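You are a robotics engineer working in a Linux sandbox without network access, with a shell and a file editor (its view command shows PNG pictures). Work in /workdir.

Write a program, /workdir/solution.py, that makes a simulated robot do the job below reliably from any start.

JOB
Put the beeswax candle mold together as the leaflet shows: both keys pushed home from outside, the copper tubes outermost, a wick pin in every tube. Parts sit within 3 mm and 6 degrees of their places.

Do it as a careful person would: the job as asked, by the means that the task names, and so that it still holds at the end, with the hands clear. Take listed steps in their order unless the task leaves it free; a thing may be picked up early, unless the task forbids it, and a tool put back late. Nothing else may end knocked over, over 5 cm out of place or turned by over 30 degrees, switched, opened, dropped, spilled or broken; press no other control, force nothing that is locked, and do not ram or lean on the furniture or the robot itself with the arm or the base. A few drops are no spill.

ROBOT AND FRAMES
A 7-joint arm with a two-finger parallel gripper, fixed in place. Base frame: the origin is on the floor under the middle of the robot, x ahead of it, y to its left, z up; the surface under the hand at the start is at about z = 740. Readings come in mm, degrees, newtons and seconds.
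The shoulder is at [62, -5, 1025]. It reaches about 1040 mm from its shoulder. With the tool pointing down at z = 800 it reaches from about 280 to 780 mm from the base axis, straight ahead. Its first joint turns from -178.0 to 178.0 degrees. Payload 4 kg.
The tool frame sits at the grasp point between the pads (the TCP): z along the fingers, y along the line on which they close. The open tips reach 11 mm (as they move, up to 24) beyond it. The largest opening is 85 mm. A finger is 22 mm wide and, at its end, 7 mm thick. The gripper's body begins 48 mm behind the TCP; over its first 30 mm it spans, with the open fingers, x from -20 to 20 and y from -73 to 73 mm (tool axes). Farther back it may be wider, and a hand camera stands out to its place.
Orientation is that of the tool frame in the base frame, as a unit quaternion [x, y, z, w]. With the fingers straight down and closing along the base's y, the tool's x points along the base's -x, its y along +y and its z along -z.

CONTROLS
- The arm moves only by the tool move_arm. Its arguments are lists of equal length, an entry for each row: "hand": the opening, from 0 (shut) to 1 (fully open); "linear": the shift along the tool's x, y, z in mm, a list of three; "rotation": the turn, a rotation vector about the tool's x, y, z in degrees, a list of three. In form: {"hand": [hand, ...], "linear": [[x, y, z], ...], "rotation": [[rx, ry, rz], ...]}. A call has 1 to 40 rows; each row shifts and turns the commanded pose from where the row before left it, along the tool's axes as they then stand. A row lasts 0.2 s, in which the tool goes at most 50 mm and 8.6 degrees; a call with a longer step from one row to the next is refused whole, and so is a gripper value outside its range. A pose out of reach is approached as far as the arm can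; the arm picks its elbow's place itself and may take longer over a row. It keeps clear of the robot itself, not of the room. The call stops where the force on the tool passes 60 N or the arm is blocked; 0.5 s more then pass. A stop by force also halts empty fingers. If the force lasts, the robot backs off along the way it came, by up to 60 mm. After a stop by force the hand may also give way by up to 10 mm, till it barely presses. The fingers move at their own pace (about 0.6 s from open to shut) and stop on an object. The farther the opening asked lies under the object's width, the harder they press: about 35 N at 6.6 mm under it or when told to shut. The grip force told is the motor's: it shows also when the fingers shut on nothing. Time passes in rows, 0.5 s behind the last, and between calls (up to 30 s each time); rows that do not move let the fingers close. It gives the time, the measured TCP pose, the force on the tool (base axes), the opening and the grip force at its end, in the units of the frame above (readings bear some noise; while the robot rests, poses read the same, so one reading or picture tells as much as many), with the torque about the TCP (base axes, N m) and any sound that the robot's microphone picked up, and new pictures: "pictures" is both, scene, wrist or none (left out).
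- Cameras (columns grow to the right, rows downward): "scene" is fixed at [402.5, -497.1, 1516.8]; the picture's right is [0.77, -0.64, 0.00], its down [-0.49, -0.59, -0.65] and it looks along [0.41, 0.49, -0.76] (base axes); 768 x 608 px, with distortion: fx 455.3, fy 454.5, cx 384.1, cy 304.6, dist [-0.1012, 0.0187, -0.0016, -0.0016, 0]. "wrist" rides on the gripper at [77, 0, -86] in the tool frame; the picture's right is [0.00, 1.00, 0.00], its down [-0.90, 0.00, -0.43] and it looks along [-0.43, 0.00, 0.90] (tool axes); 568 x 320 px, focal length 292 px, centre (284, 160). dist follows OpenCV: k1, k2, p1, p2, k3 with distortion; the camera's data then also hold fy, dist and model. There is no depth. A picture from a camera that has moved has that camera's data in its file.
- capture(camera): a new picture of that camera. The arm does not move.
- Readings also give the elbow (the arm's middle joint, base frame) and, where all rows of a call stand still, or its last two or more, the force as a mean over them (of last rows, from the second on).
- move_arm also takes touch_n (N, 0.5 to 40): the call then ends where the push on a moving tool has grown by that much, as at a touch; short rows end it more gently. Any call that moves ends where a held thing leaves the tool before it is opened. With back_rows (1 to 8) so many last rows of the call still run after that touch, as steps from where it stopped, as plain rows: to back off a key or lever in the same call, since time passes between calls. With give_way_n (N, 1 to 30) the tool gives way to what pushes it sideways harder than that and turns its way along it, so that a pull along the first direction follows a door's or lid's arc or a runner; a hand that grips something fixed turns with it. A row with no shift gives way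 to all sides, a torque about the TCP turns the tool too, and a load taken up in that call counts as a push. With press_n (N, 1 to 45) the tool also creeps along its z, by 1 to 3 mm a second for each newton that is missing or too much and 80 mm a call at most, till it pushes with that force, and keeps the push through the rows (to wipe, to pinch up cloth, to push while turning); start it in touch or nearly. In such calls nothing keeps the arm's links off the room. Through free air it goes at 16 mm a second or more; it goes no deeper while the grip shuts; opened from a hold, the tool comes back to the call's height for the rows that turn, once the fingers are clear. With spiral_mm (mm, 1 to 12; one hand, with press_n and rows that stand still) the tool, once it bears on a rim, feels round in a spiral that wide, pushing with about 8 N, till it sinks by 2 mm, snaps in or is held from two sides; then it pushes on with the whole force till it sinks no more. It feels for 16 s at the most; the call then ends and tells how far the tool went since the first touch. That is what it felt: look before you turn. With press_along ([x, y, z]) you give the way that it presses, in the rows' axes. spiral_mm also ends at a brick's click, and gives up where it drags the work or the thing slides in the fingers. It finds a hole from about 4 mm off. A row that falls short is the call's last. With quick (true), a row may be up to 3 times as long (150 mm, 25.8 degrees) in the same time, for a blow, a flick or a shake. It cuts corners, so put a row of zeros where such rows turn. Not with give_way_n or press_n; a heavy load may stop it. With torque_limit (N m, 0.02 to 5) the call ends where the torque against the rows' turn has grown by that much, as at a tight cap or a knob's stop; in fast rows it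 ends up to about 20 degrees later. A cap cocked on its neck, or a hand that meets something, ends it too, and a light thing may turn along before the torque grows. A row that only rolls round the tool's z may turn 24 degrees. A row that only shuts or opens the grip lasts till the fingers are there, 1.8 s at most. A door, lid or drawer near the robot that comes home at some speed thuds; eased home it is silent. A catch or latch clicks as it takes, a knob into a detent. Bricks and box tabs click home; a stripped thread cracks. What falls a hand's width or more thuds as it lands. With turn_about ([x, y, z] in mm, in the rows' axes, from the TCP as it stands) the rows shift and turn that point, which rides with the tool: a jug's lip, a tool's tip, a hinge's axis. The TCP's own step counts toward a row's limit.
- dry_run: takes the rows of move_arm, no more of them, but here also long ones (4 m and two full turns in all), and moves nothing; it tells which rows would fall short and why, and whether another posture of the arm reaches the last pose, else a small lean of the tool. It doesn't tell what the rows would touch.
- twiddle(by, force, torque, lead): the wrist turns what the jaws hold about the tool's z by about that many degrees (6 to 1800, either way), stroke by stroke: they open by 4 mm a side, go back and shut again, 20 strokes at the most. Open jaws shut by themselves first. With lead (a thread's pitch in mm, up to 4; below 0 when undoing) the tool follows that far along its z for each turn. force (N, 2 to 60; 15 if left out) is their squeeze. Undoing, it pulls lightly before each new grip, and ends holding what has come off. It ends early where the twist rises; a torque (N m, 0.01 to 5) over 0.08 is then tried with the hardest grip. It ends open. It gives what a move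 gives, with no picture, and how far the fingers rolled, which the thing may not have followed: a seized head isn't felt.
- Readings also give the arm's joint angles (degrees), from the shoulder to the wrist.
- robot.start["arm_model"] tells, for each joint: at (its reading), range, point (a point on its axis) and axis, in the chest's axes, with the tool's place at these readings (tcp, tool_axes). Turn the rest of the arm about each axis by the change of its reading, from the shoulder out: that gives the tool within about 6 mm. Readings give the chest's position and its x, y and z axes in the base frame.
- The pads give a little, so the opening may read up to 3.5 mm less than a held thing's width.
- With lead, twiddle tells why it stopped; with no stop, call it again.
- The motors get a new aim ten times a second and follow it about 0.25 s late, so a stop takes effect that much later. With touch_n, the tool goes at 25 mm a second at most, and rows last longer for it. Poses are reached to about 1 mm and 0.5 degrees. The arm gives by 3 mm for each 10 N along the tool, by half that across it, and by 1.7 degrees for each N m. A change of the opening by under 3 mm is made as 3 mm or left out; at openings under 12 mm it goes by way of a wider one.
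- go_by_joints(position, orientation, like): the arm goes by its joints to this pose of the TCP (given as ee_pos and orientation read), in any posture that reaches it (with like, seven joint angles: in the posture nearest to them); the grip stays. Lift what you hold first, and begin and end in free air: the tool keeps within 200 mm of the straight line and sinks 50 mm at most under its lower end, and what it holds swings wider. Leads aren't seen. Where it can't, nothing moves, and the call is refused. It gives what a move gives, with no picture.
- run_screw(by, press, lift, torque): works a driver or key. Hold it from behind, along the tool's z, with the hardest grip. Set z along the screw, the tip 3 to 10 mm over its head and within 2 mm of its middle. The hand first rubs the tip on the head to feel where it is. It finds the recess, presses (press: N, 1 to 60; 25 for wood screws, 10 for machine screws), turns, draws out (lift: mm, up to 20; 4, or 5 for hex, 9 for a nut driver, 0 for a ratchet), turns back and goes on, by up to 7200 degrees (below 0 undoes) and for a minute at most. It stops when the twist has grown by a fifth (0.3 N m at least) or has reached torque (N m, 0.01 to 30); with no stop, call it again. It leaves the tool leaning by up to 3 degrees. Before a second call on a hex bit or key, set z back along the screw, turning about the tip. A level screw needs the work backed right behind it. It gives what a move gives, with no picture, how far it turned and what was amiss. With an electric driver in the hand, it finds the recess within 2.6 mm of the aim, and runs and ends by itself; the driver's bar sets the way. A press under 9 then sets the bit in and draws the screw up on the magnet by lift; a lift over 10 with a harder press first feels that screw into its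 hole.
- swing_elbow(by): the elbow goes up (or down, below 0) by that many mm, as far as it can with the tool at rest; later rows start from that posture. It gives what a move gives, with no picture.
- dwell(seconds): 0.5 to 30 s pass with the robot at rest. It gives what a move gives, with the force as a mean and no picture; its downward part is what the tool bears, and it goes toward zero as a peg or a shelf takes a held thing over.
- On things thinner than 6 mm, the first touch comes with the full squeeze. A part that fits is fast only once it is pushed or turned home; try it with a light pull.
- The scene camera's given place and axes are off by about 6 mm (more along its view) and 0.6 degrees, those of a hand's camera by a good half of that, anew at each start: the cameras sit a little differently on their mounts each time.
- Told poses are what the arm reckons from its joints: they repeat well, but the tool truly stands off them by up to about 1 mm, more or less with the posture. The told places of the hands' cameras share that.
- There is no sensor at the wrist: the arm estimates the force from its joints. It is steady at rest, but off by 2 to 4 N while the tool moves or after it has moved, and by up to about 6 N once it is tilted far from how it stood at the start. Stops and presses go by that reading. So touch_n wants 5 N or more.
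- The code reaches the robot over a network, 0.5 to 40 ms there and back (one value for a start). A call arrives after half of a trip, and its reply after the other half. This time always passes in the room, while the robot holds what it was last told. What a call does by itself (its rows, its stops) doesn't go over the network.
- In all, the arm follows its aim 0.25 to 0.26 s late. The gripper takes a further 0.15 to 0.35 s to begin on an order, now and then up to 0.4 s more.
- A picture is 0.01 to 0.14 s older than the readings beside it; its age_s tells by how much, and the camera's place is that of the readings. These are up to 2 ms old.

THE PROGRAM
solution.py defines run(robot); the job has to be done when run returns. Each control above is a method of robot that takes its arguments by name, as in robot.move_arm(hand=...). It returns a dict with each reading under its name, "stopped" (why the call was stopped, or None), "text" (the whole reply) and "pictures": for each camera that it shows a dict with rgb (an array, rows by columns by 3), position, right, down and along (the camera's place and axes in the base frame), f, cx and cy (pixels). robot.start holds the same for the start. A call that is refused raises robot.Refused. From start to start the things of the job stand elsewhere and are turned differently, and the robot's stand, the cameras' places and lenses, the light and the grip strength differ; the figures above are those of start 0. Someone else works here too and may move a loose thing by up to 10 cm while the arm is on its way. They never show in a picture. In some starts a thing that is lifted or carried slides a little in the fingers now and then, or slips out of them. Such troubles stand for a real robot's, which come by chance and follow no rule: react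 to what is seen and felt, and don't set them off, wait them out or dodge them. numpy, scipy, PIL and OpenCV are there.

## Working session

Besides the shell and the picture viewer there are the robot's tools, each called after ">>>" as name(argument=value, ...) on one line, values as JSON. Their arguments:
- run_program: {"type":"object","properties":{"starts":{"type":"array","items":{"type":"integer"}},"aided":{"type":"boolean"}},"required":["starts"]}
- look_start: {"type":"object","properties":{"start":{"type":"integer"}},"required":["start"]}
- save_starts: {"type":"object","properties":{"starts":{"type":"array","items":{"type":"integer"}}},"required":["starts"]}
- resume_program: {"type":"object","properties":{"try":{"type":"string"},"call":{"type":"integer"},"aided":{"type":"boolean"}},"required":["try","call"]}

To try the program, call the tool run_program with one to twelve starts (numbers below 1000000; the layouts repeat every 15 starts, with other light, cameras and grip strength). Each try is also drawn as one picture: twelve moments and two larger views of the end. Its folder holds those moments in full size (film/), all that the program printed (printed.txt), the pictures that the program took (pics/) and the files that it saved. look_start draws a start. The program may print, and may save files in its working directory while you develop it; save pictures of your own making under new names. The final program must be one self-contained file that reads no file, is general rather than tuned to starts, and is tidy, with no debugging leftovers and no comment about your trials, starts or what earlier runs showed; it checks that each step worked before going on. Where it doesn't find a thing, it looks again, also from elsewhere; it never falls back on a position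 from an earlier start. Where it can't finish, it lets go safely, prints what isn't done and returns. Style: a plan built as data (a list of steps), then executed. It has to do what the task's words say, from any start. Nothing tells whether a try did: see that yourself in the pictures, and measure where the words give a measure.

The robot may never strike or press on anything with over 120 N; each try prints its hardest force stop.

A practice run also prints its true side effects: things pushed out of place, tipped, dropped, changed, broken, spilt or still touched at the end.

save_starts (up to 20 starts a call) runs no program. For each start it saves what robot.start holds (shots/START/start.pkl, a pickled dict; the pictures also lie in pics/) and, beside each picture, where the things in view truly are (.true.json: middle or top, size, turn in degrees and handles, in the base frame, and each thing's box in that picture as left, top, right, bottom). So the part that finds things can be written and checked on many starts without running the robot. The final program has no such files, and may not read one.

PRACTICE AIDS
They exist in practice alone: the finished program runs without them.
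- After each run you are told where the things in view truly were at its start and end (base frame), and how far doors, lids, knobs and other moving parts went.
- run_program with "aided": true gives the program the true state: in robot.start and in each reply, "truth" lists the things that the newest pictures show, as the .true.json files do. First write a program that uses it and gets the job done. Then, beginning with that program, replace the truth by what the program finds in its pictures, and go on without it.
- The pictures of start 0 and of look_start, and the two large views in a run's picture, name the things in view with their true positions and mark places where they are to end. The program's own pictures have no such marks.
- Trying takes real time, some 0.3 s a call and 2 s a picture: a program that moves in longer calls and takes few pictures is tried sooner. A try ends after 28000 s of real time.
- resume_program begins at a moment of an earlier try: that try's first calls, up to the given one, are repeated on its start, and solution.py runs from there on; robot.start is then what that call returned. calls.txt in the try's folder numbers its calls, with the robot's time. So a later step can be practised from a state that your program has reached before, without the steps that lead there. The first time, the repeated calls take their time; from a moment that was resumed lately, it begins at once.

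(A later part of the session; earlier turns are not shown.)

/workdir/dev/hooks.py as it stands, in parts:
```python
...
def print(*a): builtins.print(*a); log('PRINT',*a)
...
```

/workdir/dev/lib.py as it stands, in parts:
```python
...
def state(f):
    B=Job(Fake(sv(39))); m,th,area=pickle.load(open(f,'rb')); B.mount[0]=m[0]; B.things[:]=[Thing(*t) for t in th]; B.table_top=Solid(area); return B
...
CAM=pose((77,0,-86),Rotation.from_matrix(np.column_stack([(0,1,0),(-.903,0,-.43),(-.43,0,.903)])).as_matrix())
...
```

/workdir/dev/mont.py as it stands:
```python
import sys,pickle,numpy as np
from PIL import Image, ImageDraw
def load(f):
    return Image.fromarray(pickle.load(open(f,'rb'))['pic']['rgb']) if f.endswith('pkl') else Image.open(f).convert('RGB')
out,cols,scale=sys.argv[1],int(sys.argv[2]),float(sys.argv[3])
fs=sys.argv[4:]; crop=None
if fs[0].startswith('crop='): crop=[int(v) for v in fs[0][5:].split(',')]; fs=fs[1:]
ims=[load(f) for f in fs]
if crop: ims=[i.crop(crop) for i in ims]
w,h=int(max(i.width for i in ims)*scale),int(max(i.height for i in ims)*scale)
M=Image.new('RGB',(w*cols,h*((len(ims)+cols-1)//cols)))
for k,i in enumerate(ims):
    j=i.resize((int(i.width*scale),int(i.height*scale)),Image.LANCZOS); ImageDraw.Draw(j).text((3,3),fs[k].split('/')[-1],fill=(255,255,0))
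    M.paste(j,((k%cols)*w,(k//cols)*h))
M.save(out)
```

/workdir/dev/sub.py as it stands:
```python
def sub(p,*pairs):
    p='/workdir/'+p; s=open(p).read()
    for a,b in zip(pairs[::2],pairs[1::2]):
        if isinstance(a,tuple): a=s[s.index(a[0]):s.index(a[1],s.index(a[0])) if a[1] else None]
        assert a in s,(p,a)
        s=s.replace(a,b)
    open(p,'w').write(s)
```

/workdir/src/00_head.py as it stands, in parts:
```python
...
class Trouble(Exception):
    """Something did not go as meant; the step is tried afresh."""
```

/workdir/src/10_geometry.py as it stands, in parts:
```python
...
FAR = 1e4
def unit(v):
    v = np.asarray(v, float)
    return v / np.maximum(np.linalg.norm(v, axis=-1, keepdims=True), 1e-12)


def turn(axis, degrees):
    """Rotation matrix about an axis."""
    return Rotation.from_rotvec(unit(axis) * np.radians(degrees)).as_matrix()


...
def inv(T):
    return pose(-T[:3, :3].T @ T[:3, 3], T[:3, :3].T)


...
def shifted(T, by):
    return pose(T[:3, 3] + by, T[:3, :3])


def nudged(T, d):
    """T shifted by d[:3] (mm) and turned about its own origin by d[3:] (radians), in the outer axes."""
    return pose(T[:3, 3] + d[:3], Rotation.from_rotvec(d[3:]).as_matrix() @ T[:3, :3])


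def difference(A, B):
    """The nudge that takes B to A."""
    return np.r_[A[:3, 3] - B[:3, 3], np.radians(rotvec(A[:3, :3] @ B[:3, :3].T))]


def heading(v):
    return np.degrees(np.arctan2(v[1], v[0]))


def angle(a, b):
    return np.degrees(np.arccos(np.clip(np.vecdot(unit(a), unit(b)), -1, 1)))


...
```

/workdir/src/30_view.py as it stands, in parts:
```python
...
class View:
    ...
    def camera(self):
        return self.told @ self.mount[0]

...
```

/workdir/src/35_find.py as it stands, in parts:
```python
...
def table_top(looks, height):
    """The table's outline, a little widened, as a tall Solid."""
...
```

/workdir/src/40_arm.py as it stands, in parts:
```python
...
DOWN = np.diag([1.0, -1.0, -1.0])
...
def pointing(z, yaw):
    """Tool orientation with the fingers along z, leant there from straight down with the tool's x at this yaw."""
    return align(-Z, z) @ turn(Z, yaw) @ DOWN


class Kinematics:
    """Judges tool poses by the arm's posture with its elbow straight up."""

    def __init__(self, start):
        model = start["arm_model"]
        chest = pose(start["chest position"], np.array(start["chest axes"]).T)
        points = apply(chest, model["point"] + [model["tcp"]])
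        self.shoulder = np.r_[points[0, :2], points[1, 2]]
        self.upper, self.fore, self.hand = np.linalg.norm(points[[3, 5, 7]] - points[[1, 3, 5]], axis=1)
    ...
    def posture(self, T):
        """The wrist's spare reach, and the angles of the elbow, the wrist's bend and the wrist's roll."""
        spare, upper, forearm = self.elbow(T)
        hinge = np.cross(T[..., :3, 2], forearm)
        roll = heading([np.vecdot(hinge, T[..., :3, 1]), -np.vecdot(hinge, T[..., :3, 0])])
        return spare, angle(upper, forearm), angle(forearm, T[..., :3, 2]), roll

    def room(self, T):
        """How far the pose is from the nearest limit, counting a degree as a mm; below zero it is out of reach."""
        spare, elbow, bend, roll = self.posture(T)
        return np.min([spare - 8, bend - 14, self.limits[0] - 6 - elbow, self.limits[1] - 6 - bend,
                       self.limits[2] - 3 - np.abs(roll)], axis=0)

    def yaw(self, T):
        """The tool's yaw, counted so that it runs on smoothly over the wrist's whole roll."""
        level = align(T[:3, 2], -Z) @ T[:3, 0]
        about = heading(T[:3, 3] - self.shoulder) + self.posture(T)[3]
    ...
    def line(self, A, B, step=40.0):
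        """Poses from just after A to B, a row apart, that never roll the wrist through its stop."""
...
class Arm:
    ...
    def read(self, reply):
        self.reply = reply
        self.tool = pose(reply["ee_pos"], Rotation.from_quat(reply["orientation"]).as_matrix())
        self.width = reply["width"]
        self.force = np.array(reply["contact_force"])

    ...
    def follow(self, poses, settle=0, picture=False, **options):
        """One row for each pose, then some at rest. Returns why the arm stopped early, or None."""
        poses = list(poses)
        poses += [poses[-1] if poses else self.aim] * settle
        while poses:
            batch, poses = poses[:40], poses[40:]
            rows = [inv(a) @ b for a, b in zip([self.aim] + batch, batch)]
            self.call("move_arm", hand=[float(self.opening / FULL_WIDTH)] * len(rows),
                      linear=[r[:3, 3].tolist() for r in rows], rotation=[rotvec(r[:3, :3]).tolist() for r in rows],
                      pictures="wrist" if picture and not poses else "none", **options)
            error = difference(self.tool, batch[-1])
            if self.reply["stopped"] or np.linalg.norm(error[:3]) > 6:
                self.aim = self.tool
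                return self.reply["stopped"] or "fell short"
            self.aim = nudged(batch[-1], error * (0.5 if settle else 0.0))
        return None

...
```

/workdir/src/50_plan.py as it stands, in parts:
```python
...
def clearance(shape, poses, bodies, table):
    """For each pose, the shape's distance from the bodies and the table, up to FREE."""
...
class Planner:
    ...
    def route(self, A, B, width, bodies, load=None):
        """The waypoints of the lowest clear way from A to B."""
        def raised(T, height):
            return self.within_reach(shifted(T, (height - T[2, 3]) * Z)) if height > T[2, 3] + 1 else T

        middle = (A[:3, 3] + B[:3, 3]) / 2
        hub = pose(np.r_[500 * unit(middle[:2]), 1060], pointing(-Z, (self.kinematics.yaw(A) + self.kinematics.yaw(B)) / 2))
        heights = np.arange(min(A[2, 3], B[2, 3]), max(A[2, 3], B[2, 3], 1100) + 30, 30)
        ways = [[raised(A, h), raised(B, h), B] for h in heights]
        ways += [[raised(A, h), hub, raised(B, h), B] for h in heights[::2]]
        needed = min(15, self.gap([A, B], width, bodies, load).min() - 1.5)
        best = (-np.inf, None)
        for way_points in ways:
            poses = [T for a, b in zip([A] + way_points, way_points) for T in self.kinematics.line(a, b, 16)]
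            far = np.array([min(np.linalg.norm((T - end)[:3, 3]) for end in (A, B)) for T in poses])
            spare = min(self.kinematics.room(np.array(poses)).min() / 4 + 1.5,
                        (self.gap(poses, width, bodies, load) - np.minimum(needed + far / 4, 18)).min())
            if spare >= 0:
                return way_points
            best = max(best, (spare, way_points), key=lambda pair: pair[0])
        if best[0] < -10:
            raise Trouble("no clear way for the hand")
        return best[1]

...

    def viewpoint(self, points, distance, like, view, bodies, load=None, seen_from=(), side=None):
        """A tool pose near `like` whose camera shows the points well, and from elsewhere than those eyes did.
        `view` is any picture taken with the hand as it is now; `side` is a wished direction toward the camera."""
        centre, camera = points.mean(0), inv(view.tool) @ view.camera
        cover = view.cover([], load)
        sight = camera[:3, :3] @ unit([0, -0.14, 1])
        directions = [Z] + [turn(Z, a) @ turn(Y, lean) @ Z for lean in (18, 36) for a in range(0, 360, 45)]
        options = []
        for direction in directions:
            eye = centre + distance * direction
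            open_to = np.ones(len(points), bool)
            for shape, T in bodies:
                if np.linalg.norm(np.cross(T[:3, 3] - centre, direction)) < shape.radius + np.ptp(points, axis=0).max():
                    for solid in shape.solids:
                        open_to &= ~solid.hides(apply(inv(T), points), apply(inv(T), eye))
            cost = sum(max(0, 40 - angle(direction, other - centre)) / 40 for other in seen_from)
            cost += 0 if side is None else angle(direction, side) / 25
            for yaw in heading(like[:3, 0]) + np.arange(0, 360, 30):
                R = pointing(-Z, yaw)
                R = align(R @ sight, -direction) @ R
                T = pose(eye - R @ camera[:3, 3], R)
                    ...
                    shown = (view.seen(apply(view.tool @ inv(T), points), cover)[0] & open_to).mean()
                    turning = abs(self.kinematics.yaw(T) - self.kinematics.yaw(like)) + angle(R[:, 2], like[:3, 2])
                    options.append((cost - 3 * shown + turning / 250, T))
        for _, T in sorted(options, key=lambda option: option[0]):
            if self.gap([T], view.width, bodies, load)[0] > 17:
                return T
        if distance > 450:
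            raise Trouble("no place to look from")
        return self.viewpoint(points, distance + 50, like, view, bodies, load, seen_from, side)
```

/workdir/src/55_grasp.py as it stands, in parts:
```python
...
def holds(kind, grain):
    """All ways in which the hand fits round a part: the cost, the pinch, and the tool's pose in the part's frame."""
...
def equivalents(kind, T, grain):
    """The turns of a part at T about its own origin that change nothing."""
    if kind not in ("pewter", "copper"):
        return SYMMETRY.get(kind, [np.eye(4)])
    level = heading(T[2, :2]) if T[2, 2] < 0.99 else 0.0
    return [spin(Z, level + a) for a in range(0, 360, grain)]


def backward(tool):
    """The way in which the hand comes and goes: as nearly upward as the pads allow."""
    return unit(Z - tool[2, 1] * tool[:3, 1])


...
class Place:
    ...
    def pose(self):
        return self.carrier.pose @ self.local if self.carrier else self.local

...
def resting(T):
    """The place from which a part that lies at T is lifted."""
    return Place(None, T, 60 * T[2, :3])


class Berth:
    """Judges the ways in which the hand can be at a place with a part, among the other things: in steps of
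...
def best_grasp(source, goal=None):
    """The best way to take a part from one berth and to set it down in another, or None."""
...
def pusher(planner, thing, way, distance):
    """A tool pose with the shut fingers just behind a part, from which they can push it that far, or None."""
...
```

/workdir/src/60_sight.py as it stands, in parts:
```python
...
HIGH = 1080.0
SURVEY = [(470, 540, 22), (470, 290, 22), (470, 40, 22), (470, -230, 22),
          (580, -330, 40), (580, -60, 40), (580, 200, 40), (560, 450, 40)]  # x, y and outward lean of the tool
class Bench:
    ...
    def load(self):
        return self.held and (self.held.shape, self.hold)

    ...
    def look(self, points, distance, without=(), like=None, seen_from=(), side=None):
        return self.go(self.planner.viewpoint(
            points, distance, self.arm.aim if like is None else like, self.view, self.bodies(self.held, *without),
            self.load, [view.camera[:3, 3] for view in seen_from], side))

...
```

View /workdir/v/a.png

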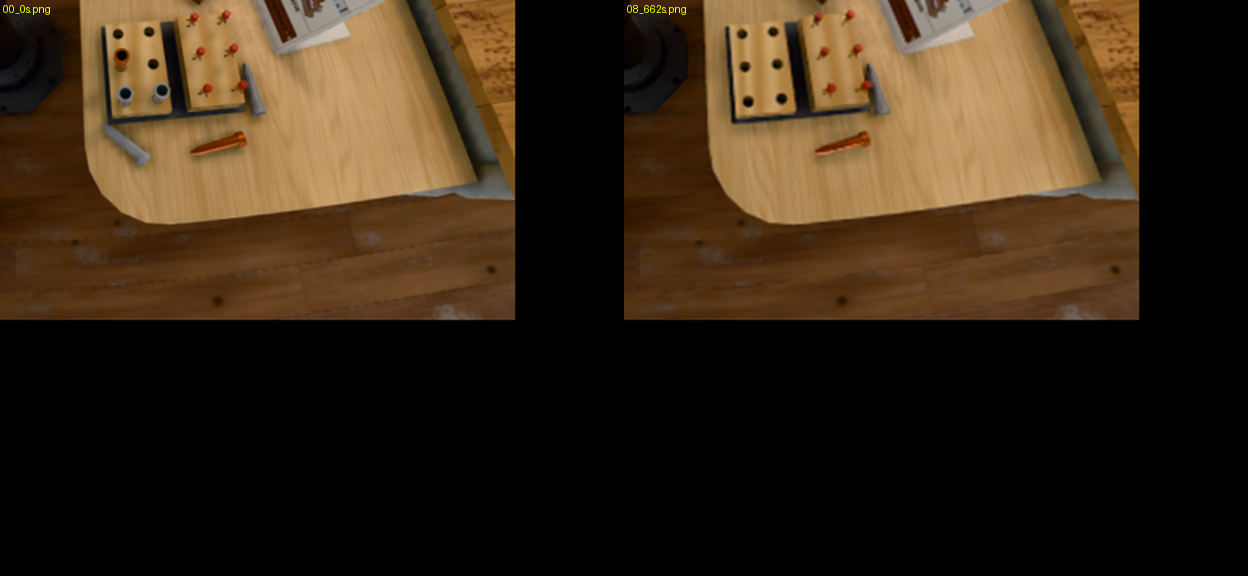

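```bash
cd /workdir; ls runs/018_start70/s*.pkl | tr '\n' ' '; cat dev/t10.py; cat dev/t12.py; cat dev/mc.py
```

```text
runs/018_start70/s022_sealingstrip.pkl runs/018_start70/s022_survey.pkl runs/018_start70/s058_end1.pkl runs/018_start70/s083_end2.pkl runs/018_start70/s096_top.pkl runs/018_start70/s110_key1.pkl runs/018_start70/s131_key2.pkl runs/018_start70/s156_tube1.pkl runs/018_start70/s169_tube2.pkl runs/018_start70/s182_tube3.pkl runs/018_start70/s196_tube4.pkl runs/018_start70/s237_survey.pkl runs/018_start70/s247_tube5.pkl runs/018_start70/s249_tube6.pkl runs/018_start70/s287_tube4.pkl runs/018_start70/s289_tube5.pkl runs/018_start70/s291_tube4.pkl runs/018_start70/s293_tube5.pkl runs/018_start70/s295_tube4.pkl runs/018_start70/s297_tube5.pkl __name__='x'; exec(open('/workdir/dev/t5.py').read())
def show(B,th,g):
    K=B.arm.kinematics; a=th.pose@g.take.twist@inv(g.hold); d=B.berth(th,g.place,5).dock(inv(g.hold),g.pinch.width); b=g.place.pose@d.twist@inv(g.hold)
    return f'cost {g.cost:.1f} at {g.pinch.centre} tilt {angle(a[:3,2],-Z):.0f}/{angle(b[:3,2],-Z):.0f} open {g.take.opening:.0f}/{d.opening:.0f} early {d.early} room {K.room(a):.0f}/{K.room(b):.0f} -> {g.place.carrier and g.place.carrier.kind}'
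for s in map(int,sys.argv[1:]):
    B,V,tr=load(s); base=B.one('base'); print('start',s)
    for st in sorted(PLAN,key=lambda st:(st.stage,s==44 and st.name=='tube 5')):
        pl=Place(base,st.local,st.entry,st.early); t0=time.time(); th=B.choose(st.kind,pl)
        for hop in range(3):
            g=B.plan(th,pl); dt=time.time()-t0; t0=time.time()
            if not g:
                p=best_push(B.planner,th,B.table_top); print(f'  {st.name:13} {dt:.1f}s NONE',th.pose[:3,3],th.pose[:3,2],'push',p and (p[0][:3,2],p[0][:3,0],p[1]),round(time.time()-t0))
                if not p: break
                th.pose=shifted(th.pose,p[1]); continue
            if g.cost>2 or dt>2 or hop or g.place is not pl: print(f'  {st.name:13} {dt:.1f}s',th.pose[:3,3].round(),show(B,th,g))
            if g.place is pl: break
            th.pose=g.place.pose
        th.place=st.local; th.pose=pl.pose
__name__='x'; exec(open('/workdir/dev/t5.py').read())
def why(s,kind,p,gone=()):
    B,V,tr=load(s); B.things[:]=[t for t in B.things if t.kind not in gone]
    th=min([t for t in B.things if t.kind==kind],key=lambda t:np.linalg.norm(t.pose[:2,3]-p)); K=B.arm.kinematics
    B.things[:]=[t for t in B.things if t is th or not(t.kind in('pewter','copper') and t.pose[2,2]>.9)]
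    for grain in (15,5):
        t0=time.time(); src=Berth(B.planner,th,resting(th.pose),grain); g=best_grasp(src)
        if not g: print(s,kind,grain,None,round(time.time()-t0)); continue
        T=th.pose@g.take.twist@inv(g.hold); lv=[shifted(T,backward(T)*by) for by in (0,10,25,45)]
        print(s,kind,grain,g.pinch.centre,'cost',round(g.cost,1),'z',T[:3,2],'open',g.take.opening,'gap',B.planner.gap(lv,g.take.opening,src.bodies).min().round(1),'room',K.room(np.array(lv)).round(),round(time.time()-t0),'s')
for a in ((43,'strip',(620,464)),(37,'top',(469,670),('strip','end')),(32,'pewter',(381,-159)),(39,'pewter',(790,-349)),(44,'pewter',(537,-106))): why(*a)
# offline: can a part that has fallen anywhere be taken again?
exec(open('/workdir/dev/lib.py').read())
def case(f,name,rng):
    B=state(f); step=[s for s in PLAN if s.name.replace(' ','')==name][0]; place=B.place_of(step)
    th=[t for t in B.things if t.kind==step.kind and t.place is None][0]; p0=th.pose[:3,3].copy()
    st={'pin':[STANCES['pin'][1]],'end':[turn(Y,90)],'top':[UPRIGHT],'strip':STANCES['strip'],'key':STANCES['key']}.get(th.kind,[turn(Y,86.5)])
    for _ in range(500):
        p=p0+rng.uniform(0,1)*(place.pose[:3,3]-p0)+rng.normal(size=3)*45; R=turn(Z,rng.uniform(0,360))@st[rng.integers(len(st))]
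        for fl in (0,8,24,43.6,58):
            T=pose((*p[:2],TABLE+fl+.3-th.shape.lowest(pose(R=R))),R)
            if clearance(th.shape,T,B.bodies(th),-FAR)[0]>0: break
        else: continue
        under=lambda q:fl==0 or any(s.distance(apply(inv(U),np.array([[*q[:2],TABLE+fl-1]])))[0]<0 for s,U in B.bodies(th))
        if under(T[:3,3]) and under(apply(T,(0,0,.5*th.shape.corners[:,2].max()))) and B.table_top.distance(T[:3,3])<-25: break
    th.pose=T; return B,th,place,fl
if __name__=='__main__':
  for seed in range(int(sys.argv[1]),int(sys.argv[2])):
    rng=np.random.default_rng(seed); name=['wickpin3','tube3','key1','end2','wickpin5','tube5','key2','sealingstrip','top','tube2'][seed%10]
    fs=sorted(glob.glob(f'/workdir/runs/017*/s*_{name}.pkl')); f=fs[rng.integers(len(fs))]
    B,th,place,fl=case(f,name,rng); t0=time.time(); g=B.plan(th,place)
    r='direct' if g and g.place is place else ('via'+('' if best_grasp(B.berth(th,resting(g.place.pose)),B.berth(th,place)) else '?')) if g else 'push' if best_push(B.planner,th,B.table_top) else 'NONE'
    near=min(((clearance(th.shape,th.pose,[t.body],-FAR)[0],t.kind) for t in B.things if t is not th))
    print(seed,th.kind,r,'floor',fl,'near',near[1],round(near[0]),th.pose[:2,3].round(),round(time.time()-t0),flush=True)
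```

```bash
cd /workdir; cat > dev/t13.py <<'E'
exec(open('/workdir/dev/lib.py').read())
B=state('runs/018_start70/s289_tube5.pkl'); K=B.arm.kinematics
for t in B.things: 
    if t.place is None: print(t.kind,t.pose[:3,3].round(1),round(heading(t.pose[:3,0]),1),t.pose[:3,2].round(2))
th=[t for t in B.things if t.kind=='pewter' and t.place is None][0]
bodies=B.bodies(th); res=[]
for cost,pinch,tool in holds('pewter',5):
    P=th.pose@np.array(equivalents('pewter',th.pose,5))@tool
    ok=(-P[:,2,2]>np.cos(np.radians(80)))&(np.abs(P[:,2,1])<.7)
    P=P[ok]
    if not len(P): continue
    room=K.room(P); k=room>-25
    if not k.any(): continue
    P=P[k]; room=room[k]
    gap=B.planner.gap(P,pinch.width+7,bodies)
    for T,r,g in zip(P,room,gap):
        if g>-3: res.append((round(float(g),1),round(float(r),1),round(float(K.room(shifted(T,45*backward(T)))),1),round(float(K.room(shifted(T,60*Z))),1),pinch.centre,T[:3,2].round(2),T[:3,1].round(2)))
res.sort(key=lambda r:-min(r[0],r[1]/2))
for r in res[:14]: print(r)
print(len(res))
E
time python dev/t13.py
```

```text
base [560.3  -2.7 752. ] -48.5 [0. 0. 1.]
leaflet [831.8 -46.4 743.9] 8.9 [-0. -0.  1.]
pan [835.2 414.5 741.4] 179.9 [0. 0. 1.]
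rack [ 537.1 -284.5  740. ] 0.7 [-0. -0.  1.]
tray [535.9 334.9 739.5] -0.0 [-0.  0.  1.]
pin [ 580.1 -356.4  803.6] -0.4 [ 0. -0.  1.]
pin [ 641.9 -215.1  805.3] 1.5 [-0. -0.  1.]
pin [ 578.4 -216.2  804.7] 0.6 [ 0. -0.  1.]
pin [ 645.1 -355.3  804.3] 1.0 [ 0. -0.  1.]
pin [ 642.9 -285.3  803.6] 0.6 [-0. -0.  1.]
pin [ 579.  -285.8  805.1] 0.9 [ 0. -0.  1.]
pewter [ 699.6 -341.9  751.7] -28.2 [ 0.06 -1.    0.06]
(1.1, 17.2, 24.3, 11.5, (0, 0, 47), array([ 0.32,  0.22, -0.92]), array([-0.94, -0.08, -0.34]))
(1.1, 17.2, 24.3, 11.5, (0, 0, 47), array([ 0.32,  0.22, -0.92]), array([-0.94, -0.08, -0.34]))
(0.5, 17.1, 24.3, 11.6, (0, 0, 47), array([ 0.32,  0.22, -0.92]), array([-0.94, -0.08, -0.34]))
(0.5, 17.1, 24.3, 11.6, (0, 0, 47), array([ 0.32,  0.22, -0.92]), array([-0.94, -0.08, -0.34]))
(0.4, 20.1, 19.5, 23.3, (0, 0, 47), array([ 0.39,  0.23, -0.89]), array([0.9 , 0.08, 0.42]))
(0.4, 20.1, 19.5, 23.3, (0, 0, 47), array([ 0.39,  0.23, -0.89]), array([0.9 , 0.08, 0.42]))
(0.3, 14.7, 16.1, 7.7, (0, 0, 47), array([ 0.17,  0.04, -0.98]), array([-0.98, -0.07, -0.17]))
(0.3, 14.7, 16.1, 7.7, (0, 0, 47), array([ 0.17,  0.04, -0.98]), array([0.98, 0.07, 0.17]))
(0.3, 14.7, 16.1, 7.7, (0, 0, 47), array([ 0.17,  0.04, -0.98]), array([-0.98, -0.07, -0.17]))
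(0.3, 14.7, 16.1, 7.7, (0, 0, 47), array([ 0.17,  0.04, -0.98]), array([0.98, 0.07, 0.17]))
(0.2, 12.7, 22.6, 8.4, (0, 0, 47), array([ 0.38,  0.31, -0.87]), array([-0.9 , -0.08, -0.42]))
(0.2, 35.6, 45.4, 30.6, (0, 0, 47), array([ 0.39,  0.23, -0.89]), array([-0.9 , -0.08, -0.42]))
(0.2, 12.7, 20.4, 8.4, (0, 0, 47), array([ 0.38,  0.31, -0.87]), array([0.9 , 0.08, 0.42]))
(0.2, 12.7, 22.6, 8.4, (0, 0, 47), array([ 0.38,  0.31, -0.87]), array([-0.9 , -0.08, -0.42]))
626
real	0m12.855s
user	0m12.770s
sys	0m0.087s
```

```bash
cd /workdir; cat > dev/t13.py <<'E'
exec(open('/workdir/dev/lib.py').read())
B=state('runs/018_start70/s289_tube5.pkl'); K=B.arm.kinematics; planner=B.planner
thing=[t for t in B.things if t.kind=='pewter' and t.place is None][0]
T = thing.pose @ equivalents(thing.kind, thing.pose, 15)[0]
ways = [unit(sign * axis * (1, 1, 0)) for axis in T[:3, :3].T for sign in (1, -1) if abs(axis[2]) < 0.5]
inside = max(B.table_top.distance(T[:3, 3]) + 10, -60)
for distance, way in itertools.product((15,25,40, 70, 100), ways):
    path = [shifted(T, by * way + 2 * Z) for by in range(10, distance + 1, 5)]
    c=clearance(thing.shape, path, planner.bodies(thing), -FAR).min(); e=B.table_top.distance(path[-1][:3, 3])
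    if c<-2: continue
    t0=time.time(); g=best_grasp(Berth(planner, thing, resting(shifted(T, distance * way)), least=2)); t1=time.time()
    tool=pusher(planner,thing,way,distance)
    print(distance,way.round(1),round(c,1),round(e),g and (round(g.cost,1),g.pinch.centre),None if tool is None else tool[:3,2],round(t1-t0,1),round(time.time()-t1,1))
E
time python dev/t13.py
```

```text
15 [1.  0.1 0. ] 20.0 -254 (np.float64(2.3), (0, 0, 0)) None 1.3 0.4
15 [ 0.1 -1.   0. ] 10.5 -238 None [-0.11 -0.13 -0.98] 2.9 0.5
15 [-0.1  1.  -0. ] 9.2 -268 None None 3.1 0.3
25 [1.  0.1 0. ] 20.0 -255 (np.float64(1.4), (0, 0, 47)) None 0.2 0.3
25 [ 0.1 -1.   0. ] 10.5 -228 (np.float64(0.9), (0, 0, 47)) None 0.1 0.4
25 [-0.1  1.  -0. ] 8.7 -278 None None 3.2 0.4
40 [1.  0.1 0. ] 20.0 -256 (np.float64(1.4), (0, 0, 47)) None 0.1 0.3
40 [ 0.1 -1.   0. ] 10.5 -213 (np.float64(1.0), (0, 0, 47)) None 0.1 0.4
40 [-0.1  1.  -0. ] 8.1 -286 None None 3.5 0.4
70 [1.  0.1 0. ] 18.1 -257 (np.float64(2.0), (0, 0, 47)) None 0.2 0.2
70 [ 0.1 -1.   0. ] 10.5 -183 (np.float64(1.4), (0, 0, 47)) None 0.1 0.4
70 [-0.1  1.  -0. ] 6.9 -286 None None 3.6 0.4
100 [1.  0.1 0. ] 18.1 -239 (np.float64(2.4), (0, 0, 47)) None 0.1 0.2
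100 [ 0.1 -1.   0. ] 10.5 -153 (np.float64(1.7), (0, 0, 47)) None 0.1 0.3
100 [-0.1  1.  -0. ] 5.6 -286 None None 3.6 0.4
real	0m27.951s
user	0m28.028s
sys	0m0.076s
```

```bash
cd /workdir; sed -n '290,325p' runs/018_start65/log.txt | cut -c1-200; cat dev/pics.py; python - <<'E'
import json,glob
import numpy as np
fs=sorted(glob.glob('/workdir/runs/018_start65/pics/*wrist.json'))
print(len(fs),fs[:2],json.load(open(fs[5])).keys())
E
```

```text
[330 1156 2315 231] ===== wick pin 4
[332 1163 2322 232]   study pin 0.24 [1.2 1.7 1.3] [-0. -0.  0.]
[332 1163 2323 232]   study pin 0.51 [ 2.7  3.6 -3.4] [-0.  -0.  -5.3]
[332 1163 2323 232] locate pin [596.1 -24.4 803.2] up [  0.  -0. 100.] moved 5.6 q 0.51
[332 1163 2323 232] pick pin cost 0.2 at (0, 0, 45) w14.8 tilt 0 open 35 room 43 to base [469.7 246.8 834.5]
[334 1170 2329 232]   study pin 0.38 [-0.3  0.2  0. ] [ 0.  -0.   0.1]
[337 1176 2337 233]   hold [29] [ 0.  -0.2  0. ] [ 0.2 -0.   0. ] w 14.8
[337 1176 2337 233] put cost 0.2 tilt 0 open 35 early 0 room 41 on base
[338 1181 2345 233]   hold [21] [-0.  -0.1 -0. ] [0.1 0.  0. ] w 14.8
[338 1181 2345 233]   mold 0.63 [-0.2 -0.6  0. ] [ 0.   0.  -0.1]
[339 1186 2353 233]   insert short 0.1 F [-0.5  1.1  4.9] [ 0.8  0.6 -0.1] [-0.3 -0.1 -0.2]
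[343 1194 2366 233]   mold 0.7 [-0.6  0.6  0. ] [0.  0.  0.1]
[343 1194 2366 233]   study pin 0.59 [ 1.2 -0.2  1.2] [0.  0.  0.5]
[343 1194 2366 233] SEATED pin 0.59 [ 0.6 -0.9  1.2] 0.0 0.4
[343 1194 2366 233] ===== wick pin 5
[345 1201 2374 234]   study pin 0.14 [ 0.8  0.4 -0.5] [-0.   0.  -0.2]
[345 1201 2374 234]   study pin 0.56 [ 4.1  3.3 -0.6] [-0.   0.   0.8]
[345 1201 2374 234] locate pin [597.7 -94.9 803.3] up [  0.  -0. 100.] moved 5.3 q 0.56
[345 1201 2374 234] pick pin cost 0.2 at (0, 0, 45) w14.8 tilt 0 open 35 room 44 to base [475.7 216.1 834.5]
[347 1207 2380 235]   study pin 0.45 [-0.6 -0.3  0. ] [ 0. -0.  0.]
[350 1214 2389 235]   hold [17] [ 0.  -0.4  0. ] [0.4 0.  0. ] w 14.8
[350 1214 2389 235] put cost 0.2 tilt 0 open 35 early 0 room 40 on base
[351 1219 2398 235]   hold [12] [0.  0.2 0. ] [-0.1 -0.   0. ] w 14.8
[351 1219 2398 235]   mold 0.2 [-0.1 -0.4  0. ] [ 0.   0.  -0.1]
[352 1223 2406 235]    reply stopped in row 12: the force on the tool passed its limit at 83 N (the readings are from after the stop); the commanded pose is now the measured one |  F [-1.3 -0.2 -0.4] 
[352 1223 2406 235] PRINT wick pin 5: the arm stopped on its way: stopped in row 12: the force on the tool passed its limit at 83 N (the readings are from after the stop); the commanded pose is now th
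[353 1224 2412 235] put cost 0.2 tilt 0 open 35 early 0 room 40 on base
[354 1228 2418 235]   hold [6] [-0.  -0.3 -0. ] [ 0.3  0.  -0. ] w 14.8
[354 1228 2418 235]   mold 0.19 [ 0.  -0.6  0. ] [ 0.   0.  -0.1]
[355 1232 2426 235]    reply stopped in row 14: the force on the tool passed its limit at 76 N (the readings are from after the stop); the commanded pose is now the measured one |  F [ 0.1 -0.4  2.5] 
[355 1232 2426 235] PRINT wick pin 5: the arm stopped on its way: stopped in row 14: the force on the tool passed its limit at 76 N (the readings are from after the stop); the commanded pose is now th
[356 1233 2429 235] SET ASIDE
[365 1267 2471 236]   study pin 0.01 [ 1.1 -2.4  1.1] [-4.7  0.4  0. ]
[365 1267 2473 238]   study pin 0.56 [113.5 -60.8 -35.3] [  81.2  -85.2 -108. ]
[367 1274 2481 238]   study pin 0.62 [-0.6  0.7  1.3] [-2.4 -0.9 -0.3]
[367 1274 2481 239]   study pin 0.65 [-0.7  0.8  1.3] [-2.8 -0.6 -0.4]
# python dev/pics.py RUN x y z r  -> lists pictures whose camera is within r of a point
import sys,glob,json,numpy as np
p=np.array(list(map(float,sys.argv[2:5])))
for f in sorted(glob.glob(f'/workdir/runs/{sys.argv[1]}/pics/*_wrist.json')):
    j=json.load(open(f))
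    if np.linalg.norm(np.array(j['position'])-p)<float(sys.argv[5]): print(f[-14:-11],end=' ')
591 ['/workdir/runs/018_start65/pics/000_wrist.json', '/workdir/runs/018_start65/pics/004_wrist.json'] dict_keys(['position', 'right', 'down', 'along', 'f', 'cx', 'cy', 'age_s'])
```

```bash
cd /workdir; cat > dev/poses.py <<'E'
# python dev/poses.py RUN from to : tool poses of the pictures
exec(open('/workdir/dev/lib.py').read())
for f in sorted(glob.glob(f'/workdir/runs/{sys.argv[1]}/pics/*_wrist.json')):
    n=int(os.path.basename(f).split('_')[0])
    if int(sys.argv[2])<=n<=int(sys.argv[3]):
        j=json.load(open(f)); T=pose(j['position'],np.column_stack([j['right'],j['down'],j['along']]))@inv(CAM); print(n,T[:3,3].round(),'z',T[:3,2].round(2),'x',T[:3,0].round(2))
E
python dev/poses.py 018_start65 330 375; sed -n '350,358p' runs/018_start65/calls.txt
```

```text
331 [ 385. -171.  913.] z [ 0.03  0.02 -1.  ] x [ 0.91 -0.42  0.02]
334 [ 386. -170.  918.] z [ 0.03  0.02 -1.  ] x [ 0.91 -0.42  0.01]
335 [452. 341. 982.] z [ 0.  0. -1.] x [0.34 0.94 0.  ]
338 [451. 343. 923.] z [-0.    0.01 -1.  ] x [0.33 0.94 0.01]
339 [467. 336. 909.] z [-0.33 -0.16 -0.93] x [ 0.36  0.89 -0.28]
340 [412. 313. 899.] z [ 0.31  0.06 -0.95] x [0.27 0.95 0.15]
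341 [497. -59. 910.] z [ 0.28  0.08 -0.96] x [0.18 0.98 0.13]
342 [553. -37. 917.] z [-0.36 -0.15 -0.92] x [ 0.23  0.94 -0.24]
344 [531. -26. 912.] z [-0. -0. -1.] x [ 1.    0.01 -0.  ]
348 [531. -27. 928.] z [-0. -0. -1.] x [ 1.    0.01 -0.  ]
349 [450. 342. 992.] z [ 0.01  0.   -1.  ] x [-0.19  0.98 -0.  ]
352 [451. 341. 940.] z [ 0.01 -0.   -1.  ] x [-0.19  0.98 -0.  ]
353 [456. 320. 948.] z [-0.05 -0.02 -1.  ] x [-0.17  0.99 -0.01]
354 [457. 271. 918.] z [-0.06  0.57 -0.82] x [-0.17  0.8   0.57]
356 [ 537. -148.  908.] z [-0.06  0.29 -0.95] x [-0.2   0.93  0.3 ]
357 [535. -92. 922.] z [-0.06 -0.33 -0.94] x [-0.18  0.93 -0.32]
359 [533. -95. 911.] z [-0.  0. -1.] x [ 1.    0.04 -0.  ]
362 [532. -96. 927.] z [ 0. -0. -1.] x [1.   0.03 0.  ]
363 [458. 311. 992.] z [ 0.01  0.   -1.  ] x [-0.19  0.98 -0.  ]
367 [457. 311. 943.] z [ 0.01  0.   -1.  ] x [-0.19  0.98  0.  ]
368 [462. 289. 949.] z [-0.06 -0.02 -1.  ] x [-0.17  0.98 -0.01]
369 [463. 240. 919.] z [-0.05  0.57 -0.82] x [-0.17  0.8   0.57]
370 [ 536. -240.  889.] z [-0.07  0.57 -0.82] x [-0.21  0.79  0.57]
371 [ 537. -162.  921.] z [-0.07 -0.33 -0.94] x [-0.22  0.93 -0.31]
373 [ 536. -166.  910.] z [-0. -0. -1.] x [ 1.    0.01 -0.  ]
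350 1214.1 s move_arm
351 1219.4 s move_arm
352 1222.7 s move_arm
353 1224.2 s move_arm
354 1227.9 s move_arm
355 1231.6 s move_arm
356 1233.2 s move_arm
357 1242.1 s move_arm
358 1245.8 s move_arm
```

```bash
cd /workdir; python dev/poses.py 018_start65 376 432
```

```text
376 [ 534. -166.  935.] z [ 0.  0. -1.] x [1.   0.01 0.  ]
377 [464. 279. 991.] z [ 0.  0. -1.] x [-0.19  0.98  0.  ]
380 [464. 279. 940.] z [ 0.01 -0.   -1.  ] x [-0.19  0.98 -0.  ]
381 [471. 257. 948.] z [-0.05 -0.02 -1.  ] x [-0.17  0.99 -0.01]
382 [470. 207. 918.] z [-0.06  0.57 -0.82] x [-0.17  0.8   0.57]
383 [600. -79. 910.] z [-0.06  0.29 -0.96] x [-0.2   0.94  0.29]
384 [599. -23. 923.] z [-0.06 -0.33 -0.94] x [-0.18  0.93 -0.31]
387 [596. -24. 909.] z [ 0.  0. -1.] x [ 1.   -0.06  0.  ]
390 [596. -25. 934.] z [-0.  0. -1.] x [ 1.   -0.06 -0.  ]
391 [470. 247. 992.] z [ 0. -0. -1.] x [-0.19  0.98 -0.  ]
394 [469. 246. 939.] z [ 0.01 -0.   -1.  ] x [-0.19  0.98 -0.  ]
395 [476. 224. 948.] z [-0.05 -0.02 -1.  ] x [-0.17  0.99 -0.01]
396 [477. 175. 918.] z [-0.05  0.57 -0.82] x [-0.17  0.8   0.57]
397 [ 601. -148.  906.] z [-0.06  0.29 -0.96] x [-0.2   0.93  0.3 ]
398 [599. -93. 921.] z [-0.05 -0.33 -0.94] x [-0.18  0.93 -0.31]
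400 [597. -95. 909.] z [-0. -0. -1.] x [ 1.    0.03 -0.  ]
403 [597. -94. 934.] z [-0. -0. -1.] x [ 1.    0.03 -0.  ]
404 [478. 216. 992.] z [ 0.01  0.   -1.  ] x [-0.19  0.98 -0.  ]
405 [470. 242. 979.] z [ 0.05  0.05 -1.  ] x [-0.92  0.39 -0.03]
406 [ 470.  239. 1026.] z [ 0.06  0.06 -1.  ] x [-0.92  0.39 -0.03]
407 [476. 215. 993.] z [ 0.01  0.   -1.  ] x [-0.19  0.98  0.  ]
409 [459. 251. 924.] z [ 0.01  0.09 -1.  ] x [-0.96  0.29  0.02]
410 [457. 247. 969.] z [ 0.01  0.09 -1.  ] x [-0.96  0.29  0.02]
412 [ 460. -286. 1000.] z [ 0.01  0.09 -1.  ] x [-0.96  0.29  0.02]
415 [ 459. -288.  895.] z [ 0.01  0.09 -1.  ] x [-0.96  0.29  0.02]
417 [ 426. -298. 1064.] z [ 0.02  0.08 -1.  ] x [-0.96  0.27  0.  ]
418 [ 398. -378. 1039.] z [ 0.15  0.34 -0.93] x [-0.92 -0.3  -0.26]
419 [ 507. -194. 1046.] z [-0.29 -0.37 -0.88] x [-0.92 -0.15  0.36]
420 [ 603. -318.  829.] z [-0.29 -0.04 -0.96] x [-0.94 -0.15  0.3 ]
421 [ 547. -320.  843.] z [ 0.33 -0.04 -0.94] x [-0.94 -0.13 -0.32]
424 [ 539. -314.  815.] z [-0.1   0.04 -0.99] x [ 0.82 -0.57 -0.11]
428 [ 538. -314.  814.] z [-0.09  0.03 -1.  ] x [ 0.82 -0.57 -0.1 ]
429 [ 533. -313.  842.] z [ 0.02  0.05 -1.  ] x [ 0.81 -0.58 -0.01]
430 [ 485. -323.  815.] z [ 0.62  0.2  -0.76] x [ 0.59 -0.76  0.28]
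```

```bash
cd /workdir; R=runs/018_start65/pics; python dev/mont.py v/a.png 2 1.2 $R/391_wrist.png $R/404_wrist.png $R/405_wrist.png $R/409_wrist.png $R/415_wrist.png $R/424_wrist.png
```

```text
(no output)
```

View /workdir/v/a.png

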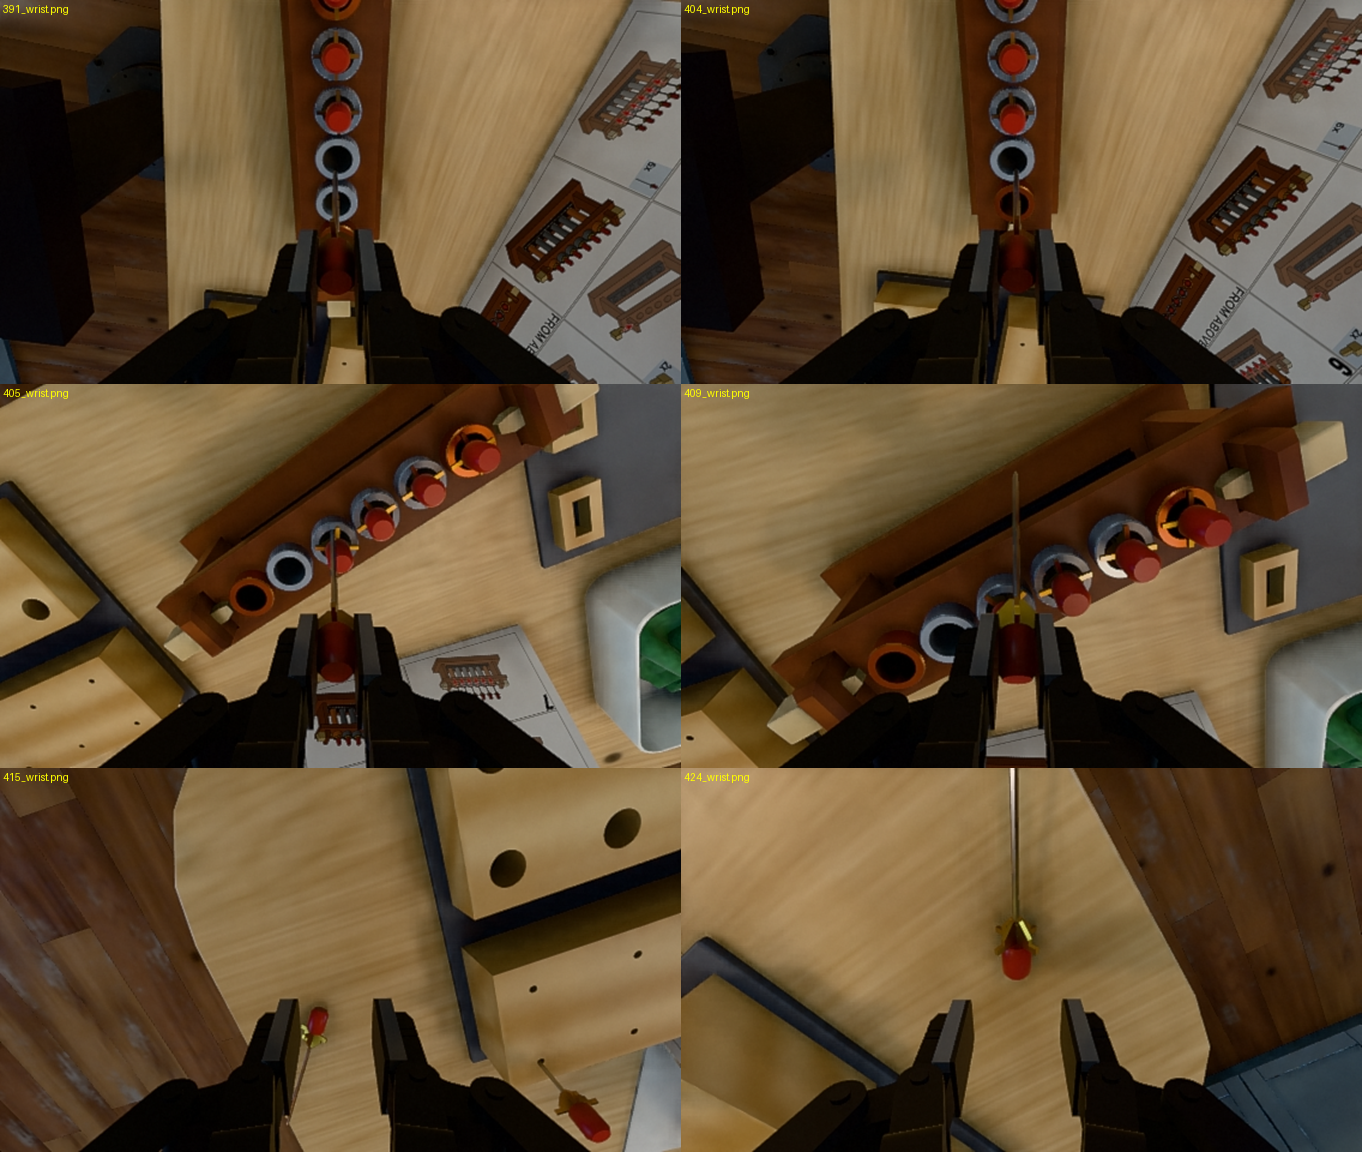

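```bash
cd /workdir; cat dev/sub.py; python - <<'E'
exec(open('dev/sub.py').read())
sub('src/40_arm.py',
'''        """How far the pose is from the nearest limit, counting a degree as a mm; below zero it is out of reach."""
        spare, elbow, bend, roll = self.posture(T)
        return np.min([spare - 8, bend - 14, self.limits[0] - 6 - elbow, self.limits[1] - 6 - bend,
                       self.limits[2] - 3 - np.abs(roll)], axis=0)
''','''        """How far the pose is from the nearest limit, counting a degree as a mm; below zero it is out of reach.
        An upper arm that stands upright counts as a limit, for there the first joint can run wild."""
        spare, elbow, bend, roll = self.posture(T)
        upper, forearm = self.elbow(T)[1:]
        lean = 90 - angle(upper, (upper + forearm) * (1, 1, 0))
        return np.min([spare - 8, bend - 14, self.limits[0] - 6 - elbow, self.limits[1] - 6 - bend,
                       self.limits[2] - 3 - np.abs(roll), 3 * (lean - 4)], axis=0)
''',
'''        poses = list(poses)
        poses += [poses[-1] if poses else self.aim] * settle
''','''        poses = [T for a, b in zip([self.aim] + poses, poses) for T in split(a, b)]
        poses += [poses[-1] if poses else self.aim] * settle
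''',
'''class Kinematics:''','''def split(A, B):
    """B, with as many poses before it as it takes to get there from A in rows that the arm accepts."""
    d = difference(B, A)
    count = int(max(np.linalg.norm(d[:3]) / 48, np.degrees(np.linalg.norm(d[3:])) / 8.3)) + 1
    return [nudged(A, d * i / count) for i in range(1, count + 1)]


class Kinematics:''')
sub('src/50_plan.py',
'''        needed = min(15, self.gap([A, B], width, bodies, load).min() - 1.5)
''','''        gaps = self.gap([A, B], width, bodies, load)
        if gaps[1] < -3:
            raise Trouble("no room for the hand where it is to go")
        needed = min(15, gaps.min() - 1.5)
''',
'''    def viewpoint(self, points, distance, like, view, bodies, load=None, seen_from=(), side=None):
        """A tool pose near `like` whose camera shows the points well, and from elsewhere than those eyes did.
        `view` is any picture taken with the hand as it is now; `side` is a wished direction toward the camera."""
''','''    def viewpoint(self, points, distance, like, view, bodies, screens, load=None, seen_from=(), side=None):
        """A tool pose near `like` and clear of the bodies, whose camera shows the points well past the screens, and
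        from elsewhere than those eyes did. `view` is any picture taken with the hand as it is now; `side` is a wished
        direction toward the camera."""
''',
'''            for shape, T in bodies:
                if np.linalg.norm(np.cross''','''            for shape, T in screens:
                if np.linalg.norm(np.cross''',
'''distance + 50, like, view, bodies, load, seen_from, side)''','''distance + 50, like, view, bodies, screens, load, seen_from, side)''')
sub('src/60_sight.py',
'''self.arm.aim if like is None else like, self.view, self.bodies(self.held, *without),
            self.load, [view''','''self.arm.aim if like is None else like, self.view, self.bodies(self.held),
            self.bodies(self.held, *without), self.load, [view''')
E
cat > dev/t14.py <<'E'
exec(open('/workdir/dev/lib.py').read())
B=state('runs/018_start70/s289_tube5.pkl'); K=B.arm.kinematics
def lean(T):
    u,f=K.elbow(T)[1:]; return 90-angle(u,(u+f)*(1,1,0))
for S in (SURVEY,[(490,540,20),(490,290,18),(505,40,15),(495,-230,17),(600,-330,40),(610,-60,38),(600,200,39),(570,450,40)]):
    poses = [pose((x, y, HIGH), pointing(turn(Z, y / 20) @ turn(Y, -l) @ -Z, y / 20)) for x, y, l in S]
    print([round(float(lean(T))) for T in poses],[round(float(K.room(T))) for T in poses],min(float(lean(T)) for a,b in zip(poses,poses[1:]) for T in K.line(a,b)))
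for r in (300,400,500,600): print(r,[round(float(lean(pose((r,0,z),DOWN)))) for z in (800,900,1000,1060,1080,1130)],[round(float(K.room(pose((r,0,z),DOWN)))) for z in (800,900,1000,1060,1080,1130)])
print(K.upper,K.fore,K.hand,K.limits)
E
python dev/t14.py
```

```text
def sub(p,*pairs):
    p='/workdir/'+p; s=open(p).read()
    for a,b in zip(pairs[::2],pairs[1::2]):
        if isinstance(a,tuple): a=s[s.index(a[0]):s.index(a[1],s.index(a[0])) if a[1] else None]
        assert a in s,(p,a)
        s=s.replace(a,b)
    open(p,'w').write(s)
[38, 12, -1, 8, 18, 5, 10, 26] [38, 25, -15, 11, 21, 3, 16, 27] -1.3806745595429106
[42, 17, 8, 13, 20, 10, 13, 27] [32, 38, 12, 28, 21, 17, 18, 27] 7.277319580601855
300 [22, 4, -6, -9, -10, -10] [-4, 1, -30, -39, -41, -43]
400 [29, 16, 7, 5, 4, 3] [12, 21, 10, 2, 0, -2]
500 [37, 27, 20, 18, 18, 17] [23, 39, 41, 31, 28, 19]
600 [46, 38, 34, 32, 32, 33] [35, 48, 33, 23, 19, 9]
420.76055907288645 314.4521034037711 309.500597737806 [145. 117. 175.]
```

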